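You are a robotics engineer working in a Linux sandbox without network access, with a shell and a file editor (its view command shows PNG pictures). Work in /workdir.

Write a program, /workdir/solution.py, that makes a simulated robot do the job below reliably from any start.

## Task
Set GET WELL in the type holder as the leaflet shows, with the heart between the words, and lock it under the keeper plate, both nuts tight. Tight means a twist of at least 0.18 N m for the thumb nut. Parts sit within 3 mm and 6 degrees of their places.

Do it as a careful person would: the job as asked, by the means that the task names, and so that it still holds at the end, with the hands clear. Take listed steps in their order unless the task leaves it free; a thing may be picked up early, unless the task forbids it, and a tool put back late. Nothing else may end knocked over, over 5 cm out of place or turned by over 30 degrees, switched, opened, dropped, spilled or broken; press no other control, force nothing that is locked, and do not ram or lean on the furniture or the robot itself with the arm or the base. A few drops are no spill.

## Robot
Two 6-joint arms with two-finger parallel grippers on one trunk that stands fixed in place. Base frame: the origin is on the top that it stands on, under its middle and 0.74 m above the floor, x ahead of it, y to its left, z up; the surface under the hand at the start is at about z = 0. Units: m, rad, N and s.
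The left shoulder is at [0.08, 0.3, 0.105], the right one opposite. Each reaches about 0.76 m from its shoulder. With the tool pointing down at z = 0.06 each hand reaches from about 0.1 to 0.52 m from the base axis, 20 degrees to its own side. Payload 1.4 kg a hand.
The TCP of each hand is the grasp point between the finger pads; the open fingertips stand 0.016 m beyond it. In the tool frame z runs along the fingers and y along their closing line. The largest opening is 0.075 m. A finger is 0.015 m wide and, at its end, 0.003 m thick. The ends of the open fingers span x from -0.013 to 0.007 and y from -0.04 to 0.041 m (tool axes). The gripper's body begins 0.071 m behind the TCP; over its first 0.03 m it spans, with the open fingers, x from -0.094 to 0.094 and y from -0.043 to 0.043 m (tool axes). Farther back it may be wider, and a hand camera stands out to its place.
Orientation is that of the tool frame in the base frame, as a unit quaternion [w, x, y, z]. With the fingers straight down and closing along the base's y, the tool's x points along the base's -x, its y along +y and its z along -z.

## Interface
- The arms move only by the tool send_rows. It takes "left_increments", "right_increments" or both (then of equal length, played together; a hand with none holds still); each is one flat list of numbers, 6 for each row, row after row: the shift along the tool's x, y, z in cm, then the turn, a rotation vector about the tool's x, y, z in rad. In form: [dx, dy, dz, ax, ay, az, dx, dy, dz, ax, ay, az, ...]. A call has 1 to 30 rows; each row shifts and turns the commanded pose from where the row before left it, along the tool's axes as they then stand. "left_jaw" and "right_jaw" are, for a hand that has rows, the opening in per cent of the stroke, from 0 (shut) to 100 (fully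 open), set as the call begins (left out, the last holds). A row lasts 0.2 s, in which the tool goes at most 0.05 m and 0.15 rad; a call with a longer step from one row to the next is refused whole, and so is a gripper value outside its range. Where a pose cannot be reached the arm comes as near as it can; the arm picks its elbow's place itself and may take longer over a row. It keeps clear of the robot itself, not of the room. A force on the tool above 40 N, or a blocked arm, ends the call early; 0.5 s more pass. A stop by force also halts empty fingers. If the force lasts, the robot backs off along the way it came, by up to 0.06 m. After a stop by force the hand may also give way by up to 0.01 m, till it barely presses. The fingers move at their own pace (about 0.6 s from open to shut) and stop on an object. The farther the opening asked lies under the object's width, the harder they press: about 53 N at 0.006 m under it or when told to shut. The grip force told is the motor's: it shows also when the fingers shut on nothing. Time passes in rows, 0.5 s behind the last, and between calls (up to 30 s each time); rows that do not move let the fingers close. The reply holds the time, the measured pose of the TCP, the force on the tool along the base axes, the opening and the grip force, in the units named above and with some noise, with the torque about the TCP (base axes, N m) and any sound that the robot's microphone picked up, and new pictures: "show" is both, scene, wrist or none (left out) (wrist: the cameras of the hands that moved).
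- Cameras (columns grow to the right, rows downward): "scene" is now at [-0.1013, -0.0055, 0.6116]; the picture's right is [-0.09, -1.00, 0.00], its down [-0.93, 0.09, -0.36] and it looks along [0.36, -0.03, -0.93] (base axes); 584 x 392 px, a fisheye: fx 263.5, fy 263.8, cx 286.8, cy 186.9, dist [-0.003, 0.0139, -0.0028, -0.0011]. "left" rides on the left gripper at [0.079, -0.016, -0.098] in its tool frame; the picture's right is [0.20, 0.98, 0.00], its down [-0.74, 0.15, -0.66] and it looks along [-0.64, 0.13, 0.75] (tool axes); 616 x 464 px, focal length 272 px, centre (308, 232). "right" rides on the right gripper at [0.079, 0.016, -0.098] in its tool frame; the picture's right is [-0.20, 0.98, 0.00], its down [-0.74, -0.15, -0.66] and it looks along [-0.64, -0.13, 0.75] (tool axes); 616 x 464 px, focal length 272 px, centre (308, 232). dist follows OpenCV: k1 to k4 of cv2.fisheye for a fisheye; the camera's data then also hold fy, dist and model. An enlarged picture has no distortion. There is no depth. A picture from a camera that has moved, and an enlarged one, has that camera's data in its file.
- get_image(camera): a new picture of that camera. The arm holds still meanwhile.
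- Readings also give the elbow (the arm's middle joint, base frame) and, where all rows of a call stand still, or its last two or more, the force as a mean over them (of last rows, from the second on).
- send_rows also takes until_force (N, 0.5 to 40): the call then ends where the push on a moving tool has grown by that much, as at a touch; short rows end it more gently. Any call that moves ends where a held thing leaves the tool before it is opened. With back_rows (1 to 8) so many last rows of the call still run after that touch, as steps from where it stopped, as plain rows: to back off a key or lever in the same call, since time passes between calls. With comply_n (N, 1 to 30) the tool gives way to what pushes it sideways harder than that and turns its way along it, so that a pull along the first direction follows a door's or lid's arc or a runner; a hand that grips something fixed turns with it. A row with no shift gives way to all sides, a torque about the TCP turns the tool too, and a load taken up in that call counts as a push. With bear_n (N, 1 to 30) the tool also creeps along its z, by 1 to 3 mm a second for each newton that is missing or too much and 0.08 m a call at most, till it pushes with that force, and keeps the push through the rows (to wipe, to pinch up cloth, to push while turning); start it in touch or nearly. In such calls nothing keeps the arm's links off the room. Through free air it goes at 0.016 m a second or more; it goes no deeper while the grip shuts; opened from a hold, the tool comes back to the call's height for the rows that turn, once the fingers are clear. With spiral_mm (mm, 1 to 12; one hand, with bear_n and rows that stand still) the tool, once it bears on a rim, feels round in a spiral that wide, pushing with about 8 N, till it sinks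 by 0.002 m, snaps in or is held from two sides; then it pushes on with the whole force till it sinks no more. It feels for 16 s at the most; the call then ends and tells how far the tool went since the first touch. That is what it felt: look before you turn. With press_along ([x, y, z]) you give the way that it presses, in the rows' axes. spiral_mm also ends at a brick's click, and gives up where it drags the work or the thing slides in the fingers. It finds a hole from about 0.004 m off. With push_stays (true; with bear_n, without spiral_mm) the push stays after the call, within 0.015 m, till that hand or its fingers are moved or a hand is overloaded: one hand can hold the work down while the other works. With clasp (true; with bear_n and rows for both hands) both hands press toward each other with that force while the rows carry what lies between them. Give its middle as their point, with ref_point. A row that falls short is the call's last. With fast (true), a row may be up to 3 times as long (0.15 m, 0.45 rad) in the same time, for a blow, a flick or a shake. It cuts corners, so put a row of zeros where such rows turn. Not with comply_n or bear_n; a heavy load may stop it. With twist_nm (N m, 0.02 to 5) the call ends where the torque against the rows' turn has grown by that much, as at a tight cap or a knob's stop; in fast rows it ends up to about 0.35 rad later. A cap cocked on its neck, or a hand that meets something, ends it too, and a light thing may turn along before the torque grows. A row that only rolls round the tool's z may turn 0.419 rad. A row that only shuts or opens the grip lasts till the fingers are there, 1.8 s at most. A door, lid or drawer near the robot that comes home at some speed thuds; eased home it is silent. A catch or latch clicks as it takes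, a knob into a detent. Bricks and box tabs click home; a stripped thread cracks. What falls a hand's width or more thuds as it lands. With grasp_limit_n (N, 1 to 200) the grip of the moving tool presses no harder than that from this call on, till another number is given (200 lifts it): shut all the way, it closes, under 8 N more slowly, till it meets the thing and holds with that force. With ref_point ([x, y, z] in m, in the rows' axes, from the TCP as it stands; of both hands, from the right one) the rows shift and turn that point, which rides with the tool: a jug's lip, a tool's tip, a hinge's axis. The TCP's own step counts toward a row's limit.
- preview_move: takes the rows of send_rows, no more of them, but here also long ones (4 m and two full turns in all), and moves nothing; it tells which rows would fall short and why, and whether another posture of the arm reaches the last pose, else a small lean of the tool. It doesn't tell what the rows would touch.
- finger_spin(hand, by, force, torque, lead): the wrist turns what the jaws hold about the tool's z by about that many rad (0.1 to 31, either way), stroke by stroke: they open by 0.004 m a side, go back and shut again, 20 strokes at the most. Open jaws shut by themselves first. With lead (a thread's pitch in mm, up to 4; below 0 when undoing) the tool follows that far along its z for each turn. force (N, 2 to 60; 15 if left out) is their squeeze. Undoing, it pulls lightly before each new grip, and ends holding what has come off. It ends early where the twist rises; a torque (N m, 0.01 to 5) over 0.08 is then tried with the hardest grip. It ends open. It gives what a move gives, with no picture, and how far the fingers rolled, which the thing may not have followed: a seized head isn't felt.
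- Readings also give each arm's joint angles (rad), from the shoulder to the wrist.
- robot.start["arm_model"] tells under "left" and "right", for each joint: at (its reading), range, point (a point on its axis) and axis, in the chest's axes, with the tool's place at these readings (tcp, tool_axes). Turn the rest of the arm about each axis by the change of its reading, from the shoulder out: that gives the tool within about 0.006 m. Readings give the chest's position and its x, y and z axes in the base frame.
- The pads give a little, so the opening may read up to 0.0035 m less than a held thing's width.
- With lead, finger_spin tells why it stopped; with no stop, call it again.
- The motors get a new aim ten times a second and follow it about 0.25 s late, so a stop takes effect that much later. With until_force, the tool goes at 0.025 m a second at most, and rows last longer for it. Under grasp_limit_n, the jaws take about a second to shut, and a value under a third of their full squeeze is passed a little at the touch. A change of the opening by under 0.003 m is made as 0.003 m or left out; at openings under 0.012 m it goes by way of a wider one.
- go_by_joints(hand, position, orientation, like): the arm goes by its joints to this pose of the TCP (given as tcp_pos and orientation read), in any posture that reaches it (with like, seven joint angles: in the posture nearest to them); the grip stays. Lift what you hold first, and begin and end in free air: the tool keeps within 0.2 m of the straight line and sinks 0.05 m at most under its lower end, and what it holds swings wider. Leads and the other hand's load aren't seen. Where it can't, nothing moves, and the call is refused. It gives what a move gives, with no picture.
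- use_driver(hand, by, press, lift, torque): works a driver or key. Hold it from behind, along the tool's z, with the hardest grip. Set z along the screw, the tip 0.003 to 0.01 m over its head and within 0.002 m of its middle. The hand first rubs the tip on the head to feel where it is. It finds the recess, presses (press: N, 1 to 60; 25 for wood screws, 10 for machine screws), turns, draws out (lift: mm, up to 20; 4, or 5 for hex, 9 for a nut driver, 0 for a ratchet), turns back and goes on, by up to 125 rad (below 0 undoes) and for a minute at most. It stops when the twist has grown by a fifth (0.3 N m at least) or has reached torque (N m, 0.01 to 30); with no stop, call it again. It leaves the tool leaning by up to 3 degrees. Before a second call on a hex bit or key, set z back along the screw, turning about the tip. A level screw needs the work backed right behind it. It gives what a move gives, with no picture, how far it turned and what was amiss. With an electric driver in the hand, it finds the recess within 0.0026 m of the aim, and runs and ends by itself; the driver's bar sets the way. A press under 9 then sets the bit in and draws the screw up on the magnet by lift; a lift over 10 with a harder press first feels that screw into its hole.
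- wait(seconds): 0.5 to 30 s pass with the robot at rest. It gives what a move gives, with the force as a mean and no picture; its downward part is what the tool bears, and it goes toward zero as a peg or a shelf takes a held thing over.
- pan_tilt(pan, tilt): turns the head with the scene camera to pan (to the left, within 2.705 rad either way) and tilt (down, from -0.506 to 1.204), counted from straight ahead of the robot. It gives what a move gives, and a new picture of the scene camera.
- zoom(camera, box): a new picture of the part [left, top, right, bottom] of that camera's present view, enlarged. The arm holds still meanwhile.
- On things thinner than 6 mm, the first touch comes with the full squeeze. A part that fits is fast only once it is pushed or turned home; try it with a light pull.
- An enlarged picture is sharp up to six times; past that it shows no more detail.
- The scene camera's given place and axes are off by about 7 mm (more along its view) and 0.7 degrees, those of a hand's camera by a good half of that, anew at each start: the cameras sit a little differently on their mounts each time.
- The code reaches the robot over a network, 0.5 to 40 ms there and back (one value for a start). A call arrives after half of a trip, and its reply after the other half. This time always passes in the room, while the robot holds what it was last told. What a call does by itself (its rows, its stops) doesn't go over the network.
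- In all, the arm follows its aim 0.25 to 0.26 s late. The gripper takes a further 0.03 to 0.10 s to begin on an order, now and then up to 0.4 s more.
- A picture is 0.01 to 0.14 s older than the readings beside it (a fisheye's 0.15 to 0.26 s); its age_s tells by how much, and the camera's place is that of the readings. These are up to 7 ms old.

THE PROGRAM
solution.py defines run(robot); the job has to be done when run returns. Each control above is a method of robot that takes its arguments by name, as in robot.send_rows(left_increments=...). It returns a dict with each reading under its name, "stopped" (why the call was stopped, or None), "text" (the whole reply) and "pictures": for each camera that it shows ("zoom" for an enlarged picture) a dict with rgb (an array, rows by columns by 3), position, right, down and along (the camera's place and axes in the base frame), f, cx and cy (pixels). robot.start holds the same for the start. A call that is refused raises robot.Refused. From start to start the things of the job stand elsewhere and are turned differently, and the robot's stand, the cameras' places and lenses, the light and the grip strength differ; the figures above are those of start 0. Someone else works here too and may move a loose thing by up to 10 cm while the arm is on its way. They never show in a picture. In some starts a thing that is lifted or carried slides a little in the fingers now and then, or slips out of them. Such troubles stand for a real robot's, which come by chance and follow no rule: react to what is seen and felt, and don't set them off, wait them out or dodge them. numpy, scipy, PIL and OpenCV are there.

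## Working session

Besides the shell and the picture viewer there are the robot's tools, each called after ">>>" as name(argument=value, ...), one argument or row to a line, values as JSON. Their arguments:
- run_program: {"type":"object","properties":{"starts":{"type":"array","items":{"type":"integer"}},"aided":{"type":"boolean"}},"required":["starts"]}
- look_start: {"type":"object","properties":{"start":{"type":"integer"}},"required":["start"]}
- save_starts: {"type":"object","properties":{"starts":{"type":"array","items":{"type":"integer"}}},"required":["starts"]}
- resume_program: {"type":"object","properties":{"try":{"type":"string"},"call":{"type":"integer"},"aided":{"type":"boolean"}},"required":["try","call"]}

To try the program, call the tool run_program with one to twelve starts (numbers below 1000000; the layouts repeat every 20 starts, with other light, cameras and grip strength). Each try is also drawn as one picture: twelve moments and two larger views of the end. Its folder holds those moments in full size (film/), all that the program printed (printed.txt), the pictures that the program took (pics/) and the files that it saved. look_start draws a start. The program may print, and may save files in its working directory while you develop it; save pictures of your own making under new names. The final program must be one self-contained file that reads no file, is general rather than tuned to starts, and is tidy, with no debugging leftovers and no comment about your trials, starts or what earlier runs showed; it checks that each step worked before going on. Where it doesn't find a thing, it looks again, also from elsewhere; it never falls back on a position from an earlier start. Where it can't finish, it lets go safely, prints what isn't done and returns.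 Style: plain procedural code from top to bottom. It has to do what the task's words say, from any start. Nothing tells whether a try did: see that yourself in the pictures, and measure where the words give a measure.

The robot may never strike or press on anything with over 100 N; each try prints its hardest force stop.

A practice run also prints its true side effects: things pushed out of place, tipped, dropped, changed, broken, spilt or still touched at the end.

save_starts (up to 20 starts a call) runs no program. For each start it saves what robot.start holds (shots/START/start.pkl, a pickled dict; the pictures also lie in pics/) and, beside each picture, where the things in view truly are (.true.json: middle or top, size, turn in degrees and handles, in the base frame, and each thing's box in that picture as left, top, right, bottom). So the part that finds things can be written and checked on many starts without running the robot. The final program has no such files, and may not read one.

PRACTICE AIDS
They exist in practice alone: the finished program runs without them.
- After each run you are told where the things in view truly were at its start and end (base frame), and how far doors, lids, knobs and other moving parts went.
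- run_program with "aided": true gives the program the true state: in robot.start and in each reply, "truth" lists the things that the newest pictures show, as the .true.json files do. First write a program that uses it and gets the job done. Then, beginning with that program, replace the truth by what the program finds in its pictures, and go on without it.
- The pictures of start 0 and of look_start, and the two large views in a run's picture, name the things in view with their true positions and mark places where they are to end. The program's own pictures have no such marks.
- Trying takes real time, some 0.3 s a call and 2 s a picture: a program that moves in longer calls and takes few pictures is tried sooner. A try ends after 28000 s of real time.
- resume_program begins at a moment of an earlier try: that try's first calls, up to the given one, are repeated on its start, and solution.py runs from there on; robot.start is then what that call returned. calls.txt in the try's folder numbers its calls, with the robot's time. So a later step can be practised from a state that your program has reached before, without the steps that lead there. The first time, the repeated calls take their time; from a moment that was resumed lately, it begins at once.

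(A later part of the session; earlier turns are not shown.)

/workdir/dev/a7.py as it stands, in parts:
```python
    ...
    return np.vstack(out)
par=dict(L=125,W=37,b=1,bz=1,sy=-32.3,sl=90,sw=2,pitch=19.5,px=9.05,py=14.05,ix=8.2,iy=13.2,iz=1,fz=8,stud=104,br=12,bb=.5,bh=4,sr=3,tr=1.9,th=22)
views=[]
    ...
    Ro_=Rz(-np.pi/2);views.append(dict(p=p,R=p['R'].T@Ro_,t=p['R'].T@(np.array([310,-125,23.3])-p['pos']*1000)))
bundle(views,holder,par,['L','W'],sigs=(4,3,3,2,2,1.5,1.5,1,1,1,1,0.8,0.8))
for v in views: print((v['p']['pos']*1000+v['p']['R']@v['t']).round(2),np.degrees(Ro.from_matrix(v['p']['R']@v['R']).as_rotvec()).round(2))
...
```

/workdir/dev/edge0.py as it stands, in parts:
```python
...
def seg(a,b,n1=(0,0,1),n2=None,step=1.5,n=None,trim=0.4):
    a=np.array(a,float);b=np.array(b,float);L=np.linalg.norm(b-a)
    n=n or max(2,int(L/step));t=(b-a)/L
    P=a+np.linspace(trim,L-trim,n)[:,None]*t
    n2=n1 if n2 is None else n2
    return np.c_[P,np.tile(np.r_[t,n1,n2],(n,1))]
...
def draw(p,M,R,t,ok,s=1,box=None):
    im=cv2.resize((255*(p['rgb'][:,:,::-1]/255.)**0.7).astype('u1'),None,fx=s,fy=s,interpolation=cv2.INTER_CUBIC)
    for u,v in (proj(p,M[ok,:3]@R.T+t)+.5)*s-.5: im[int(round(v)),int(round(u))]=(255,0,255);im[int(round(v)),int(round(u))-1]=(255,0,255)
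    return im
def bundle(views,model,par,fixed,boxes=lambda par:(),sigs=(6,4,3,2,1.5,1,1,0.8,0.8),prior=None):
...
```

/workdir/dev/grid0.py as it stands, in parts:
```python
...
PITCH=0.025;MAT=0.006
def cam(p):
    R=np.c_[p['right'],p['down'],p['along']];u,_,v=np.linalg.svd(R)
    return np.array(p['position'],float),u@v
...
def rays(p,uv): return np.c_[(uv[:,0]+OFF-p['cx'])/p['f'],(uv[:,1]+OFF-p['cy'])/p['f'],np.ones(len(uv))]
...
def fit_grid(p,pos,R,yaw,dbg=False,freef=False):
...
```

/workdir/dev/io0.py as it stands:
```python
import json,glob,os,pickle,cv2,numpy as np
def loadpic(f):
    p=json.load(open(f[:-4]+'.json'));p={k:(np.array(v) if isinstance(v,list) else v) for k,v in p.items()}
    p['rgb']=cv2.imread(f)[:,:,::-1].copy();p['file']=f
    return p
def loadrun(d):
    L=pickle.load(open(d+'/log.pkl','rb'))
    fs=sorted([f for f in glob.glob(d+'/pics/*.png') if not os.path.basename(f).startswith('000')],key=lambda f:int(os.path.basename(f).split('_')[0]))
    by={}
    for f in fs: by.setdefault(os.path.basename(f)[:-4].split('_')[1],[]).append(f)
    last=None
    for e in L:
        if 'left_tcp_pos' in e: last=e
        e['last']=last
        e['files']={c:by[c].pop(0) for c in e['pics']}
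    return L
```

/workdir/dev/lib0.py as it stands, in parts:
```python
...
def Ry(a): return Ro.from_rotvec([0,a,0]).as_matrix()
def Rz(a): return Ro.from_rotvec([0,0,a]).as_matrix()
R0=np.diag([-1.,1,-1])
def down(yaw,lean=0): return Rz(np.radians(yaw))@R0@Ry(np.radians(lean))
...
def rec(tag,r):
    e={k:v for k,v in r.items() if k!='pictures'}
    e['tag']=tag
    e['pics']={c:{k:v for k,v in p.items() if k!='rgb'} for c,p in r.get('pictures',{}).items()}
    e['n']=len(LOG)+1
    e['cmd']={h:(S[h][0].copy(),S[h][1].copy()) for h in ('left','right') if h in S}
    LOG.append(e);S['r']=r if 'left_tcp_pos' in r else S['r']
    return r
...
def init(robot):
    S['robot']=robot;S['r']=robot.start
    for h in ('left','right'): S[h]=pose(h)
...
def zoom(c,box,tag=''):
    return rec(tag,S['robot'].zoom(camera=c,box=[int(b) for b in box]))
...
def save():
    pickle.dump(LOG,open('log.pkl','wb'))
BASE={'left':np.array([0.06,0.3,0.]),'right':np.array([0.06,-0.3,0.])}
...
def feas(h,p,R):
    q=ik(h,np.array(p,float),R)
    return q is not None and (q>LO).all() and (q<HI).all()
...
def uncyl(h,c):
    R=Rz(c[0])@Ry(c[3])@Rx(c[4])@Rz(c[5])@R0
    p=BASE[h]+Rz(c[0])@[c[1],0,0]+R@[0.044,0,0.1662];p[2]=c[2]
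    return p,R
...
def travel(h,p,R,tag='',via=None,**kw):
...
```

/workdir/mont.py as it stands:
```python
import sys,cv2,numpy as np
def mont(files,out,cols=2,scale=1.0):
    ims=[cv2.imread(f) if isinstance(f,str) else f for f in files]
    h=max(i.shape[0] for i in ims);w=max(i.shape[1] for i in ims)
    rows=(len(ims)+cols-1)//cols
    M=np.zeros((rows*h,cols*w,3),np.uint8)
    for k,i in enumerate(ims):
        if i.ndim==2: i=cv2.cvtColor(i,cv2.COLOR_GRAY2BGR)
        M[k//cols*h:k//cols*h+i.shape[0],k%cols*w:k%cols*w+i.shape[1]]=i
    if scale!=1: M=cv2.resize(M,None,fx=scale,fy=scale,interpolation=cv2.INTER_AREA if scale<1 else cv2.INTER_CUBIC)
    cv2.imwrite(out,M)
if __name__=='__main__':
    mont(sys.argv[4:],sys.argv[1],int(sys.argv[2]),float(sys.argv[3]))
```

View /tmp/a.png

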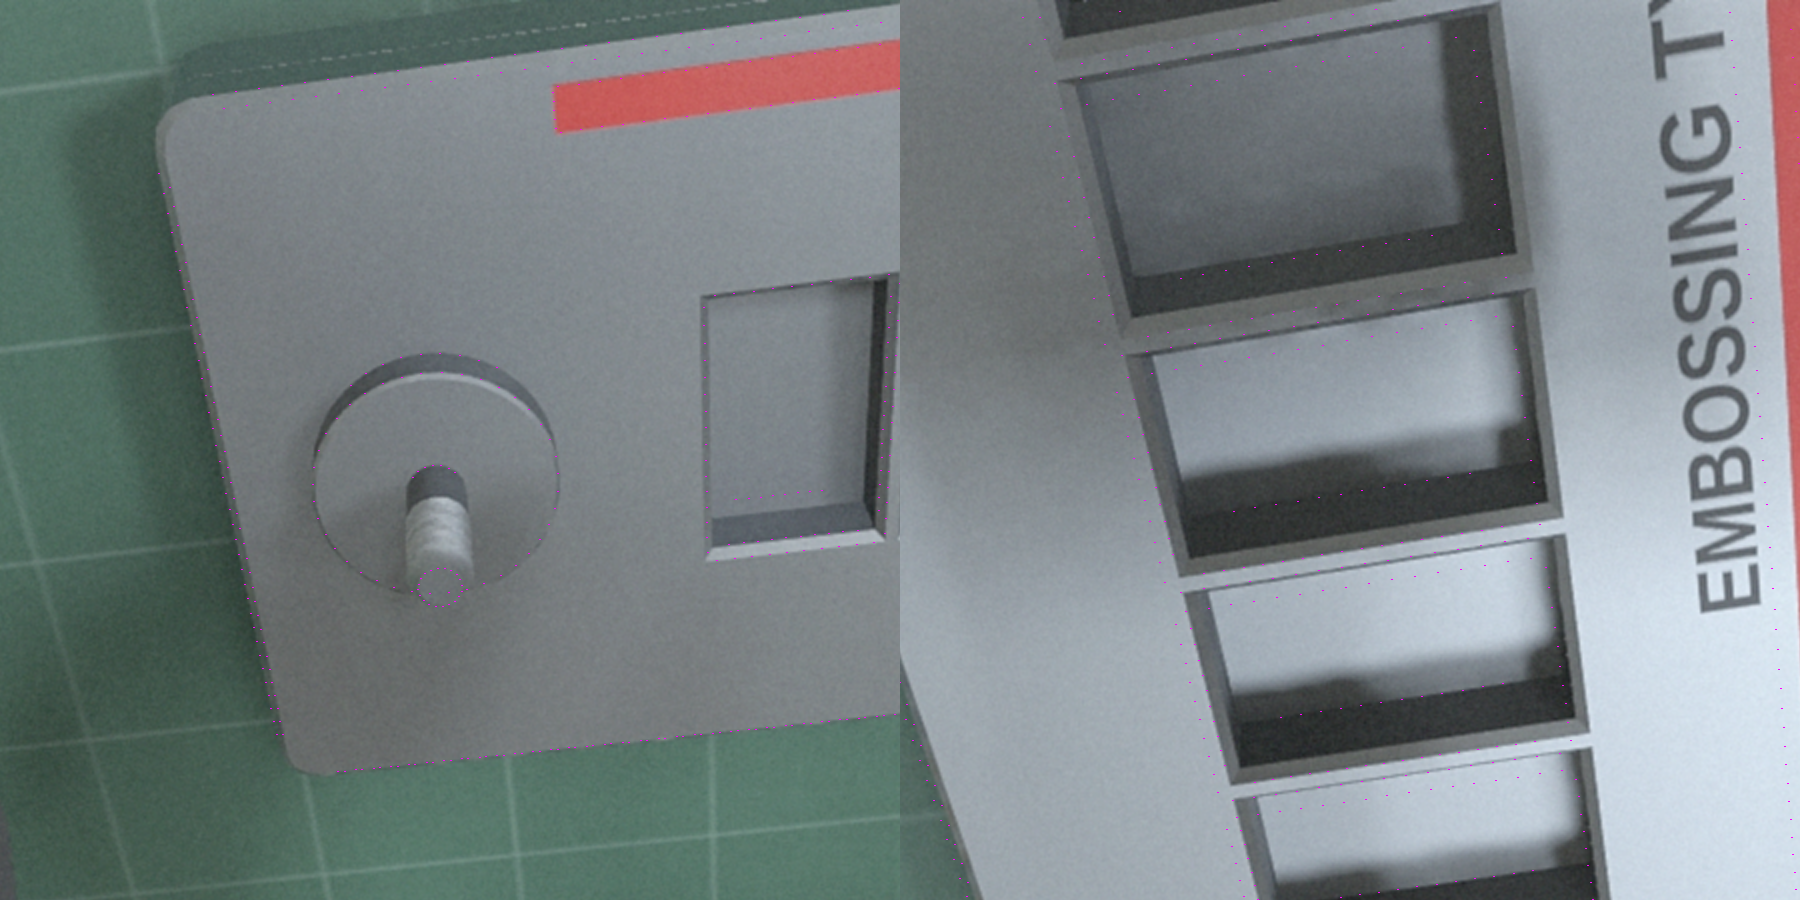

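```bash
cd /workdir/dev; cat > a8.py <<'E'
from a6 import *
b=B[1]
def ray(x,y):
    u=(x-630+.5)/3+240;v=(y+.5)/3+110
    return b['R']@[(u-b['cx'])/b['f'],(v-b['cy'])/b['f'],1]
c=b['pos']*1000-[310.11,-125.08,23.26]
def onz(x,y,z):
    r=ray(x,y);q=c+r*(z-c[2])/r[2];return np.array([-q[1],q[0],q[2]]).round(2)
for n,pt in dict(o1=(1261,113),o2=(1560,78),o3=(1539,484),o4=(1269,512),n1=(1584,75),n2=(1558,480)).items(): print(n,onz(*pt,0))
for z in (-0.6,-0.8,-1,-1.2): print(z,onz(1279,492,z),onz(1524,463,z),onz(1541,88,z))
for z in (-6,-7,-8): print(z,onz(1279,448,z),onz(1506,425,z))
E
python3 a8.py; python3 - <<'E'
s=open('/workdir/dev/a7.py').read()
s=s.replace("pitch=19.5,px=9.05,py=14.05,ix=8.2,iy=13.2,iz=1,fz=8","pitch=19.6,px=9.05,py=14.05,ix=8.2,iy=13.2,iz=0.9,fz=7").replace("sy=-32.3","sy=-32.45")
s=s.replace("bundle(views,holder,par,['L','W'],sigs=(4,3,3,2,2,1.5,1.5,1,1,1,1,0.8,0.8))","bundle(views,holder,par,list(par),sigs=(3,2,2,1.5,1.5),prior=1e8)\nbundle(views,holder,par,['L','W'],sigs=(1.5,1.5,1,1,1,1,0.8,0.8,0.6,0.6),prior=1e6)")
open('/workdir/dev/a7.py','w').write(s)
E
python3 a7.py
```

```text
o1 [ 77.69 -14.3    0.  ]
o2 [ 59.52 -14.28   0.  ]
o3 [59.23 14.11  0.  ]
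o4 [77.46 14.02  0.  ]
n1 [ 58.07 -14.29   0.  ]
n2 [57.97 13.96  0.  ]
-0.6 [76.69 12.9  -0.6 ] [60.18 12.71 -0.6 ] [ 60.5  -13.53  -0.6 ]
-0.8 [76.66 13.02 -0.8 ] [60.14 12.83 -0.8 ] [ 60.45 -13.44  -0.8 ]
-1 [76.63 13.14 -1.  ] [60.09 12.95 -1.  ] [ 60.4  -13.35  -1.  ]
-1.2 [76.6  13.26 -1.2 ] [60.04 13.07 -1.2 ] [ 60.35 -13.26  -1.2 ]
-6 [75.92 12.64 -6.  ] [60.28 12.79 -6.  ]
-7 [75.78 13.23 -7.  ] [60.05 13.38 -7.  ]
-8 [75.65 13.81 -8.  ] [59.82 13.96 -8.  ]
[0.41 0.3  0.31 0.45 0.44 1.17 1.56]
{'L': 125.0, 'W': 37.0, 'b': 1.0, 'bz': 1.0, 'sy': -32.45, 'sl': 90.0, 'sw': 2.0, 'pitch': 19.6, 'px': 9.05, 'py': 14.05, 'ix': 8.2, 'iy': 13.2, 'iz': 0.9, 'fz': 7.0, 'stud': 104.0, 'br': 12.0, 'bb': 0.5, 'bh': 4.0, 'sr': 3.0, 'tr': 1.9, 'th': 22.0}
[0.3  0.18 0.15 0.29 0.31 0.96 0.23]
{'L': 125.0, 'W': 37.0, 'b': 0.85, 'bz': 1.24, 'sy': -32.44, 'sl': 90.0, 'sw': 1.88, 'pitch': 19.61, 'px': 9.03, 'py': 14.12, 'ix': 8.53, 'iy': 13.38, 'iz': 1.48, 'fz': 7.06, 'stud': 104.02, 'br': 11.83, 'bb': -0.03, 'bh': 4.04, 'sr': 2.29, 'tr': 1.95, 'th': 22.13}
[ 310.1  -124.8    23.35] [ -0.01  -0.01 -90.01]
[ 310.17 -124.66   22.88] [ -0.01  -0.01 -90.05]
[ 310.11 -124.99   23.23] [  0.02  -0.01 -90.01]
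[ 310.16 -125.06   22.77] [ -0.02  -0.01 -89.94]
[ 310.14 -124.9    23.39] [  0.     0.   -89.97]
[ 310.12 -123.82   21.15] [ -0.01  -0.01 -89.99]
[ 310.39 -125.39   24.01] [ -0.01   0.01 -90.04]
```

```bash
cd /workdir/dev; cat > a9.py <<'E'
from lib0 import *
from io0 import *
from grid0 import *
from edge0 import *
import edge0,sys;sys.path.append('..')
from mont import mont
L=loadrun('../runs/005_start0')
def brass(rgb):
    f=cv2.GaussianBlur(rgb.astype(np.float32),(0,0),1.0)+2
    return f[...,2]<0.62*f[...,1]
V=[]
for e0,e in zip(L,L[1:]):
    if 'zoom' in e['files']:
        h='right' if 'right' in e0['files'] else 'left'
        p=loadpic(e0['files'][h]);pos,R=cam(p);g=fit_grid(p,pos,R,0);z=loadpic(e['files']['zoom'])
        z['R']=g['R'];z['pos']=g['c']+[0,0,MAT]
        tp=np.array(e0[h+'_tcp_pos'])
        th=min([t for t in e0['truth'] if t['name']==e['tag']],key=lambda t:np.linalg.norm(np.array(t['centre'])-tp))
        m=brass(z['rgb']) if 'letter' in e['tag'] else (z['rgb'][...,1].astype(int)-z['rgb'][...,0]<6)
        n,lab,st,ce=cv2.connectedComponentsWithStats(m.astype('u1'));k=1+np.argmax(st[1:,4]*(np.abs(ce[1:,0]-308)<150))
        r=z['R']@rays(z,ce[k:k+1])[0];X=z['pos']+r*(0.0185-z['pos'][2])/r[2]
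        sh=np.round((np.array(th['centre'][:2])+0.005-X[:2])/PITCH)*PITCH;z['pos'][:2]+=sh
        V.append(dict(p=z,name=e['tag'],R=z['R'].T@Rz(np.radians(th['yaw'])),t=z['R'].T@(np.r_[X[:2]+sh,0.006]-z['pos'])*1000,truth=th,hand=h))
def block(a):
    R=edge0.rect;b=a['b']
    out=[R(0,0,a['hx']-b,a['hy']-b,a['H'],(0,1),cut=1.5),R(0,0,a['hx'],a['hy'],a['H']-b,(.7,.7),cut=1.5),
         R(0,0,a['fx'],a['fy'],a['fh']-b,(.7,.7),cut=1.5),R(0,0,a['fx'],a['fy'],a['b0'],(1,0),cut=1.5)]
    for sx in (-1,1):
        out.append(seg((-6,sx*a['hy'],a['fh']),(6,sx*a['hy'],a['fh']),(0,sx,0),n=8))
        for sy in (-1,1):
            out+=[seg((sx*(a['fx']-a['c']),sy*(a['fy']-a['c']),1),(sx*(a['fx']-a['c']),sy*(a['fy']-a['c']),9.5),(sx,0,0),(0,sy,0),n=6),seg((sx*(a['hx']-a['c']),sy*(a['hy']-a['c']),12),(sx*(a['hx']-a['c']),sy*(a['hy']-a['c']),23.5),(sx,0,0),(0,sy,0),n=8)]
    return np.vstack(out)
bx=lambda a:[((-7.5,-12.5,0),(7.5,12.5,a['fh']-.6)),((-7.5,-a['hy']+.5,0),(7.5,a['hy']-.5,24.4))]
if __name__=='__main__':
    par=dict(hx=8,hy=9,H=25,b=.5,fx=8,fy=13,fh=11,b0=0.3,c=0.1)
    views=[v for v in V if 'letter' in v['name']]
    bundle(views,block,par,list(par),bx,sigs=(8,6,4,3,3,2),prior=1e7)
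    bundle(views,block,par,['fy'],bx,sigs=(2.9,2.9,2.5,2,2,1.5,1.5,1,1,1,0.8,0.8,.6,.6),prior=1e6)
    for v in views: print(v['name'],(v['p']['pos']*1000+v['p']['R']@v['t']-[5,5,0]).round(1),v['truth']['centre'],np.degrees(Ro.from_matrix(v['p']['R']@v['R']).as_rotvec()).round(1),v['truth']['yaw'])
    M=block(par);mont([draw(v['p'],M,v['R'],v['t'],v['ok'],2)[130:830,300:900] for v in (views[2],views[3],views[8],views[10],views[11],views[12])],'/tmp/a.png',3)
    pickle.dump(V,open('V.pkl','wb'))
E
python3 a9.py
```

```text
[0.98 1.18 1.1  0.77 2.1  1.8  1.87 2.39 2.41 2.19 1.46 1.25 1.69 1.53 1.22 1.15 1.57 0.95]
{'hx': 8.0, 'hy': 9.0, 'H': 25.0, 'b': 0.5, 'fx': 8.0, 'fy': 13.0, 'fh': 11.0, 'b0': 0.3, 'c': 0.1}Traceback (most recent call last):
  File "/workdir/dev/a9.py", line 38, in <module>
    bundle(views,block,par,['fy'],bx,sigs=(2.9,2.9,2.5,2,2,1.5,1.5,1,1,1,0.8,0.8,.6,.6),prior=1e6)
    ~~~~~~^^^^^^^^^^^^^^^^^^^^^^^^^^^^^^^^^^^^^^^^^^^^^^^^^^^^^^^^^^^^^^^^^^^^^^^^^^^^^^^^^^^^^^^^
  File "/workdir/dev/edge0.py", line 62, in bundle
    for k in range(K): J[:,k]=(f(Ms[k],R,t)-r)/1e-3
                               ~^^^^^^^^^^^
  File "/workdir/dev/edge0.py", line 60, in <lambda>
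    f=lambda M,R,t:((proj(p,M[ok,:3]@R.T+t)-tg)*nr).sum(1)
                            ~^^^^^^^
IndexError: boolean index did not match indexed array along axis 0; size of axis is 264 but size of corresponding boolean axis is 266
```

View /tmp/a.png

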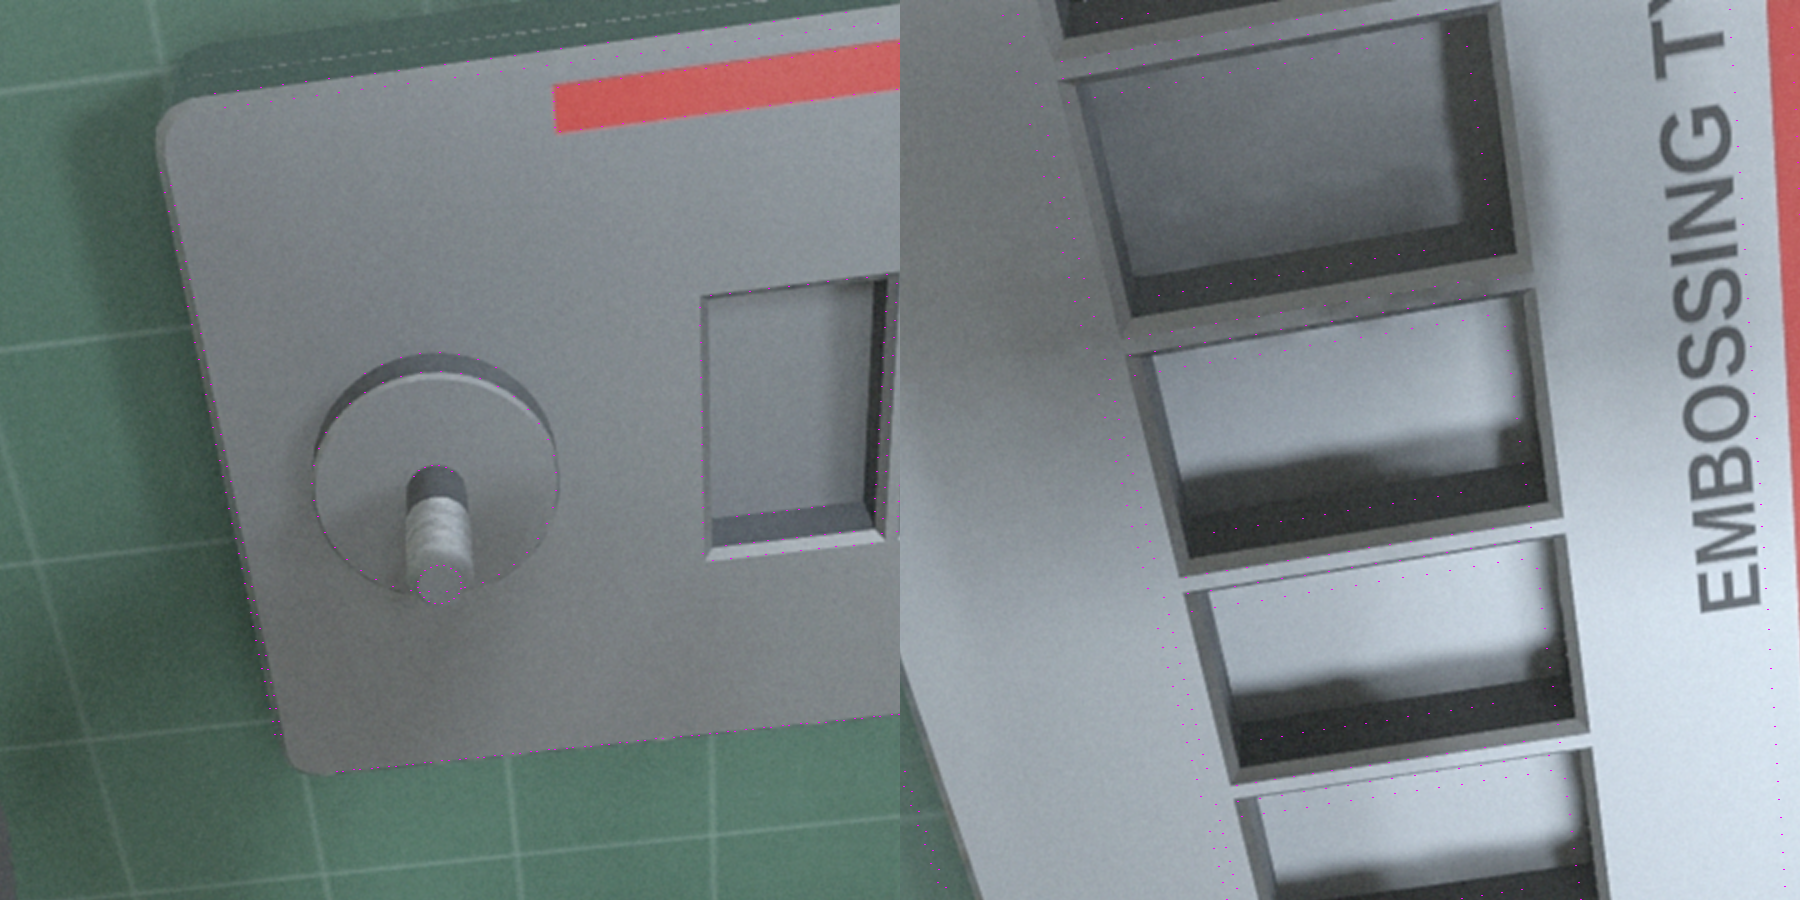

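```bash
cd /workdir/dev; sed -i 's/cut=1.5)/cut=1.5,nx=10,ny=12)/g' a9.py; python3 a9.py
```

```text
[1.12 1.1  1.04 0.7  2.16 1.32 1.7  2.07 1.21 2.17 1.4  1.19 1.85 1.4  1.3  1.12 1.96 0.91]
{'hx': 8.0, 'hy': 9.0, 'H': 25.0, 'b': 0.5, 'fx': 8.0, 'fy': 13.0, 'fh': 11.0, 'b0': 0.3, 'c': 0.1}
[0.35 0.24 0.36 0.21 0.4  0.6  0.11 0.14 0.39 0.09 0.38 0.32 0.36 0.27 0.23 0.52 0.13 0.14]
{'hx': 8.01, 'hy': 9.01, 'H': 23.61, 'b': 0.74, 'fx': 8.01, 'fy': 13.0, 'fh': 11.93, 'b0': 0.77, 'c': 0.02}
letter l block [ 361.8 -443.7    5.8] [0.363, -0.444, 0.019] [-0. -0. 90.] 90.0
letter l block [ 363.  -443.6    6.5] [0.363, -0.444, 0.019] [ 0.  0. 90.] 90.0
letter e block [ 484.2 -421.7    7.9] [0.486, -0.426, 0.019] [-0. -0. 27.] 27.0
letter e block [ 485.5 -426.     7.2] [0.486, -0.426, 0.019] [ 0. -0. 27.] 27.0
letter w block [ 483.1 -340.6    8.7] [0.483, -0.345, 0.019] [ -0.  -0. -10.] -10.0
letter w block [ 478.1 -349.9   15.5] [0.483, -0.345, 0.019] [ -0.   0. -10.] -10.0
letter c block [ 319.9 -329.9    6.4] [0.32, -0.33, 0.019] [  0.   0. -83.] -83.0
letter c block [ 320.  -329.7    6.5] [0.32, -0.33, 0.019] [ -0.  -0. -83.] -83.0
letter f block [315.3  66.8  12.3] [0.32, 0.07, 0.019] [ -0.   0. -90.] -90.0
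letter f block [320.   70.3   6.7] [0.32, 0.07, 0.019] [  0.   0. -90.] -90.0
letter g block [429.9  73.3   6.7] [0.43, 0.073, 0.019] [  0.   0. 112.] 112.0
letter g block [424.4  70.4  10.3] [0.43, 0.073, 0.019] [  0.  -0. 112.] 112.0
letter t block [325.7 118.8   7. ] [0.328, 0.123, 0.019] [ -0.   0. 165.] 165.0
letter t block [327.  123.3   6.7] [0.328, 0.123, 0.019] [ -0.  -0. 165.] 165.0
letter e block [207.2 130.5   5.4] [0.208, 0.13, 0.019] [-0. -0. 97.] 97.0
letter e block [202.4 129.6   7.2] [0.208, 0.13, 0.019] [-0.  0. 97.] 97.0
letter l block [350.8 226.1   6.6] [0.352, 0.226, 0.019] [  -0.    0. -111.] -111.0
letter l block [350.8 226.1   6.5] [0.352, 0.226, 0.019] [  -0.   -0. -111.] -111.0
```

View /tmp/a.png

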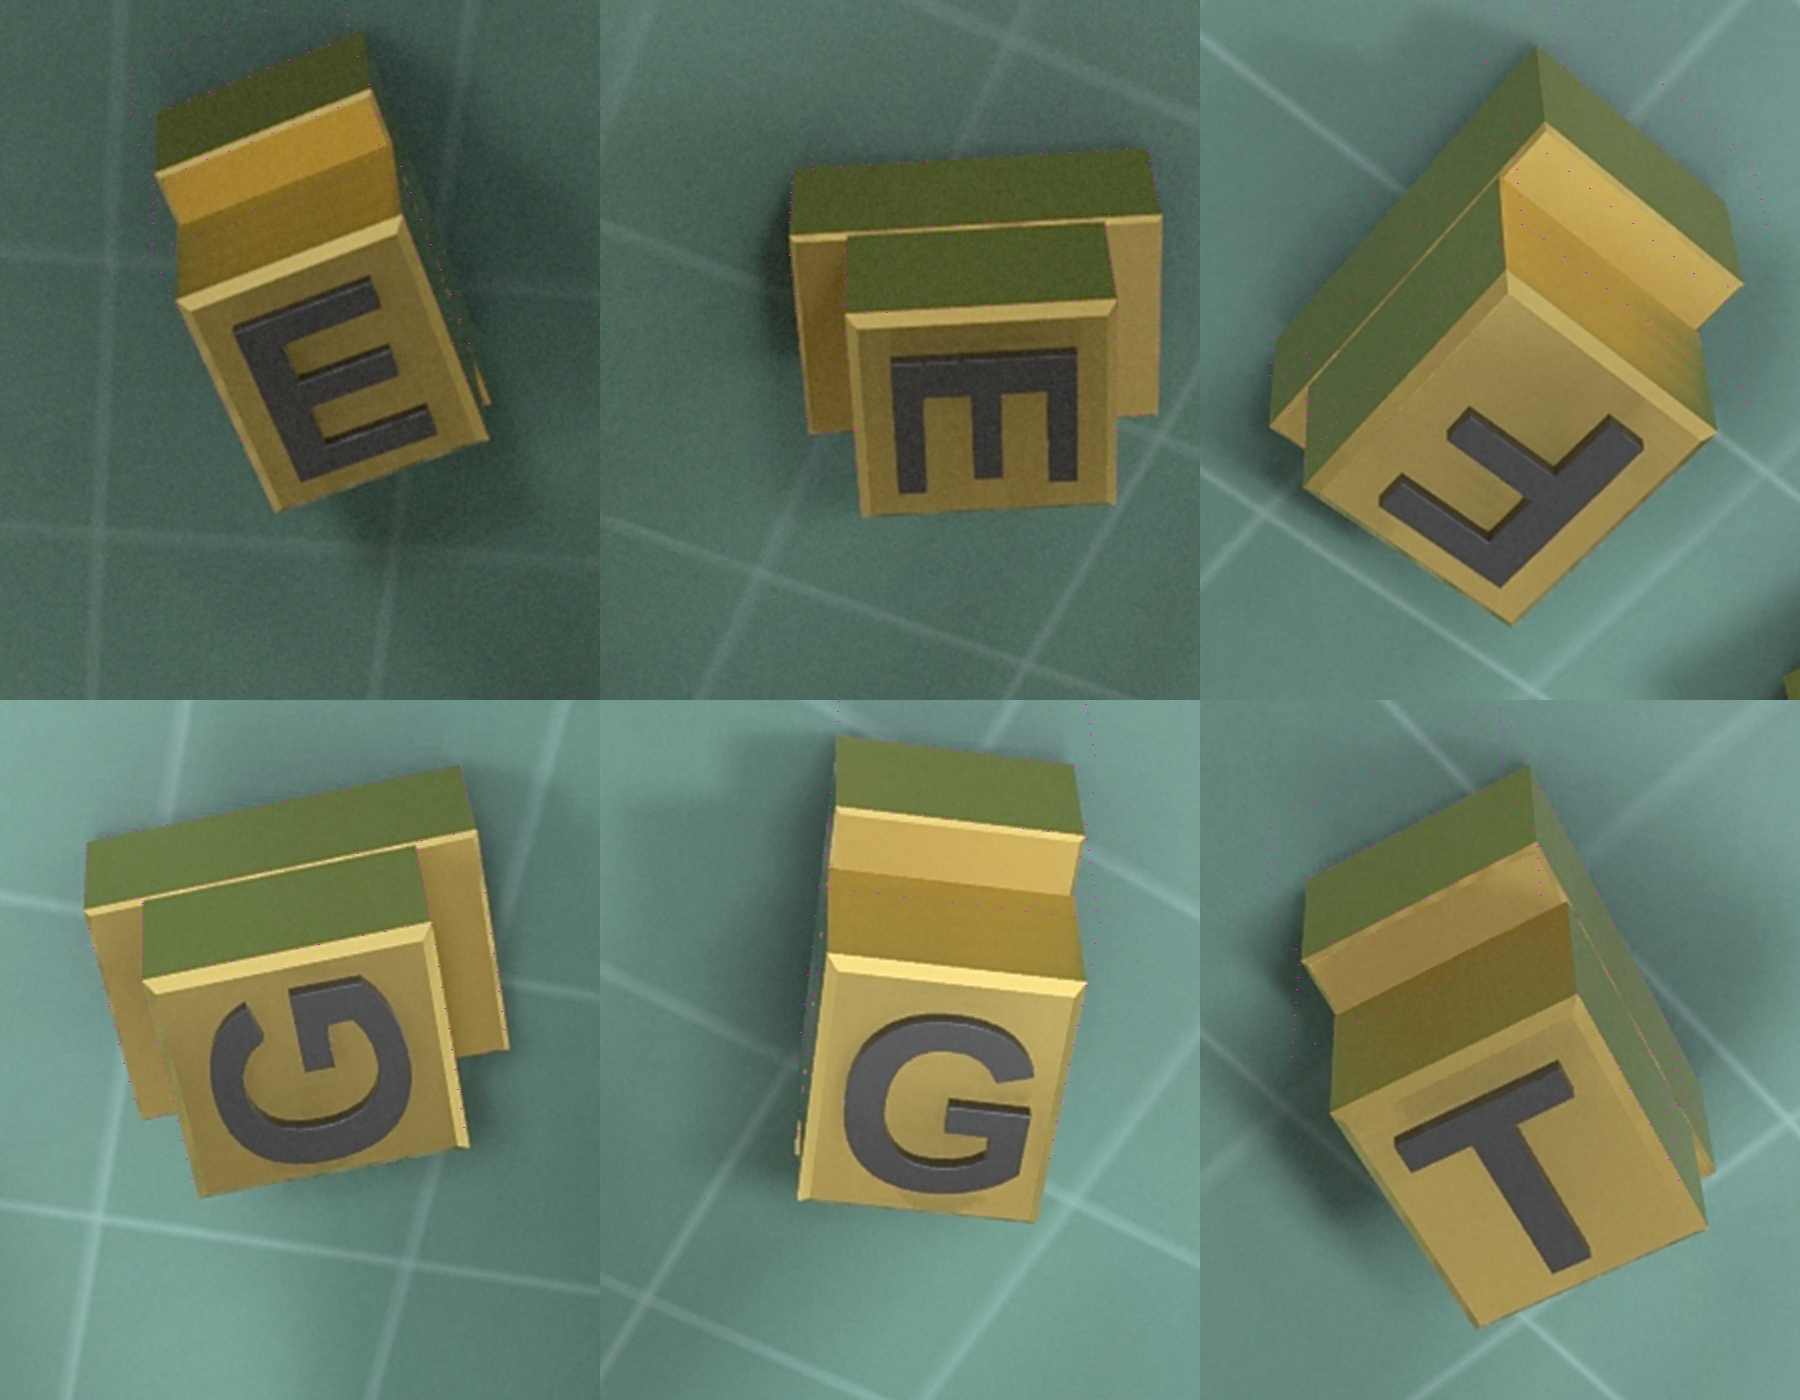

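```bash
cd /workdir/dev; cat > e3.py <<'E'
def hover(h,xy,z,rho):
    az=np.arctan2(*(np.array(xy)-BASE[h][:2])[::-1]);r=np.linalg.norm(np.array(xy)-BASE[h][:2])
    if r<0.2: rho=np.sign(rho)*90
    for lean in ((0,5,10,15,20,25,30) if r>0.2 else (-15 if r>0.14 else -30,)):
        R=Rz(az)@Ry(-np.radians(lean))@Rz(np.radians(rho))@R0
        p=np.r_[xy,0.03]-R[:,2]*(z-0.03)
        if feas(h,p,R): return p,R
def both(a,b,**kw):
    travel('right',*uncyl('right',np.array(a)),'park',via=0.1);return travel('left',*uncyl('left',np.array(b)),'park',via=0.1,**kw)
def run(robot):
    init(robot)
    try:
        rec('pt',robot.pan_tilt(pan=-0.25,tilt=1.15))
        T={}
        def add(r):
            for t in r['truth']: T[(t['name'],tuple(t['centre'][:2]))]=t
        add(robot.start)
        add(both([0.9,0.25,0.16,0,0,0],[0.3,0.25,0.16,0,0,0],show='scene'))
        for box in ([330,90,480,240],[260,170,410,320]): add(zoom('scene',box,'survey'))
        add(both([-1.3,0.25,0.16,0,0,0],[0.9,0.25,0.16,0,0,0],show='scene'))
        for box in ([100,60,250,210],[220,50,370,200],[100,140,250,290],[320,50,470,200]): add(zoom('scene',box,'survey'))
        for h in ('right','left'):
            th=sorted([t for t in T if ('block' in t[0] or t[0] in('thumb nut',)) and (t[1][1]<-0.0)==(h=='right')],key=lambda t:t[1][1])
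            for k,(name,xy) in enumerate(th):
                odd=T[name,xy]['tilt']>0 or T[name,xy]['centre'][2]<0.014 or 'heart' in name
                if not odd and k%3: continue
                for rho in ((-60,50) if odd else (30,)):
                    hv=hover(h,xy,0.07,rho)
                    if hv is None: continue
                    travel(h,*hv,name,via=0.085,hold=3,show='wrist')
                    zoom(h,[235,85,385,235],name)
            if h=='right':
                for name in ('type holder','keeper plate'):
                    c=[np.array(k[1]) for k in T if k[0]==name][0]
                    for dy in (0.05,-0.05):
                        p=np.r_[c+[0,dy],0.075];R=down(90)
                        if not feas(h,p,R): R=down(60)
                        if not feas(h,p,R): continue
                        travel(h,p,R,name,via=0.085,hold=3,show='wrist')
                        zoom(h,[205,80,411,286],name)
            travel(h,*uncyl(h,np.array([-0.3 if h=='right' else 0.3,0.3,0.14,0,0,0])),'park',via=0.1)
    finally: save()
E
cat lib0.py e3.py > ../solution.py
```

```text
(no output)
```

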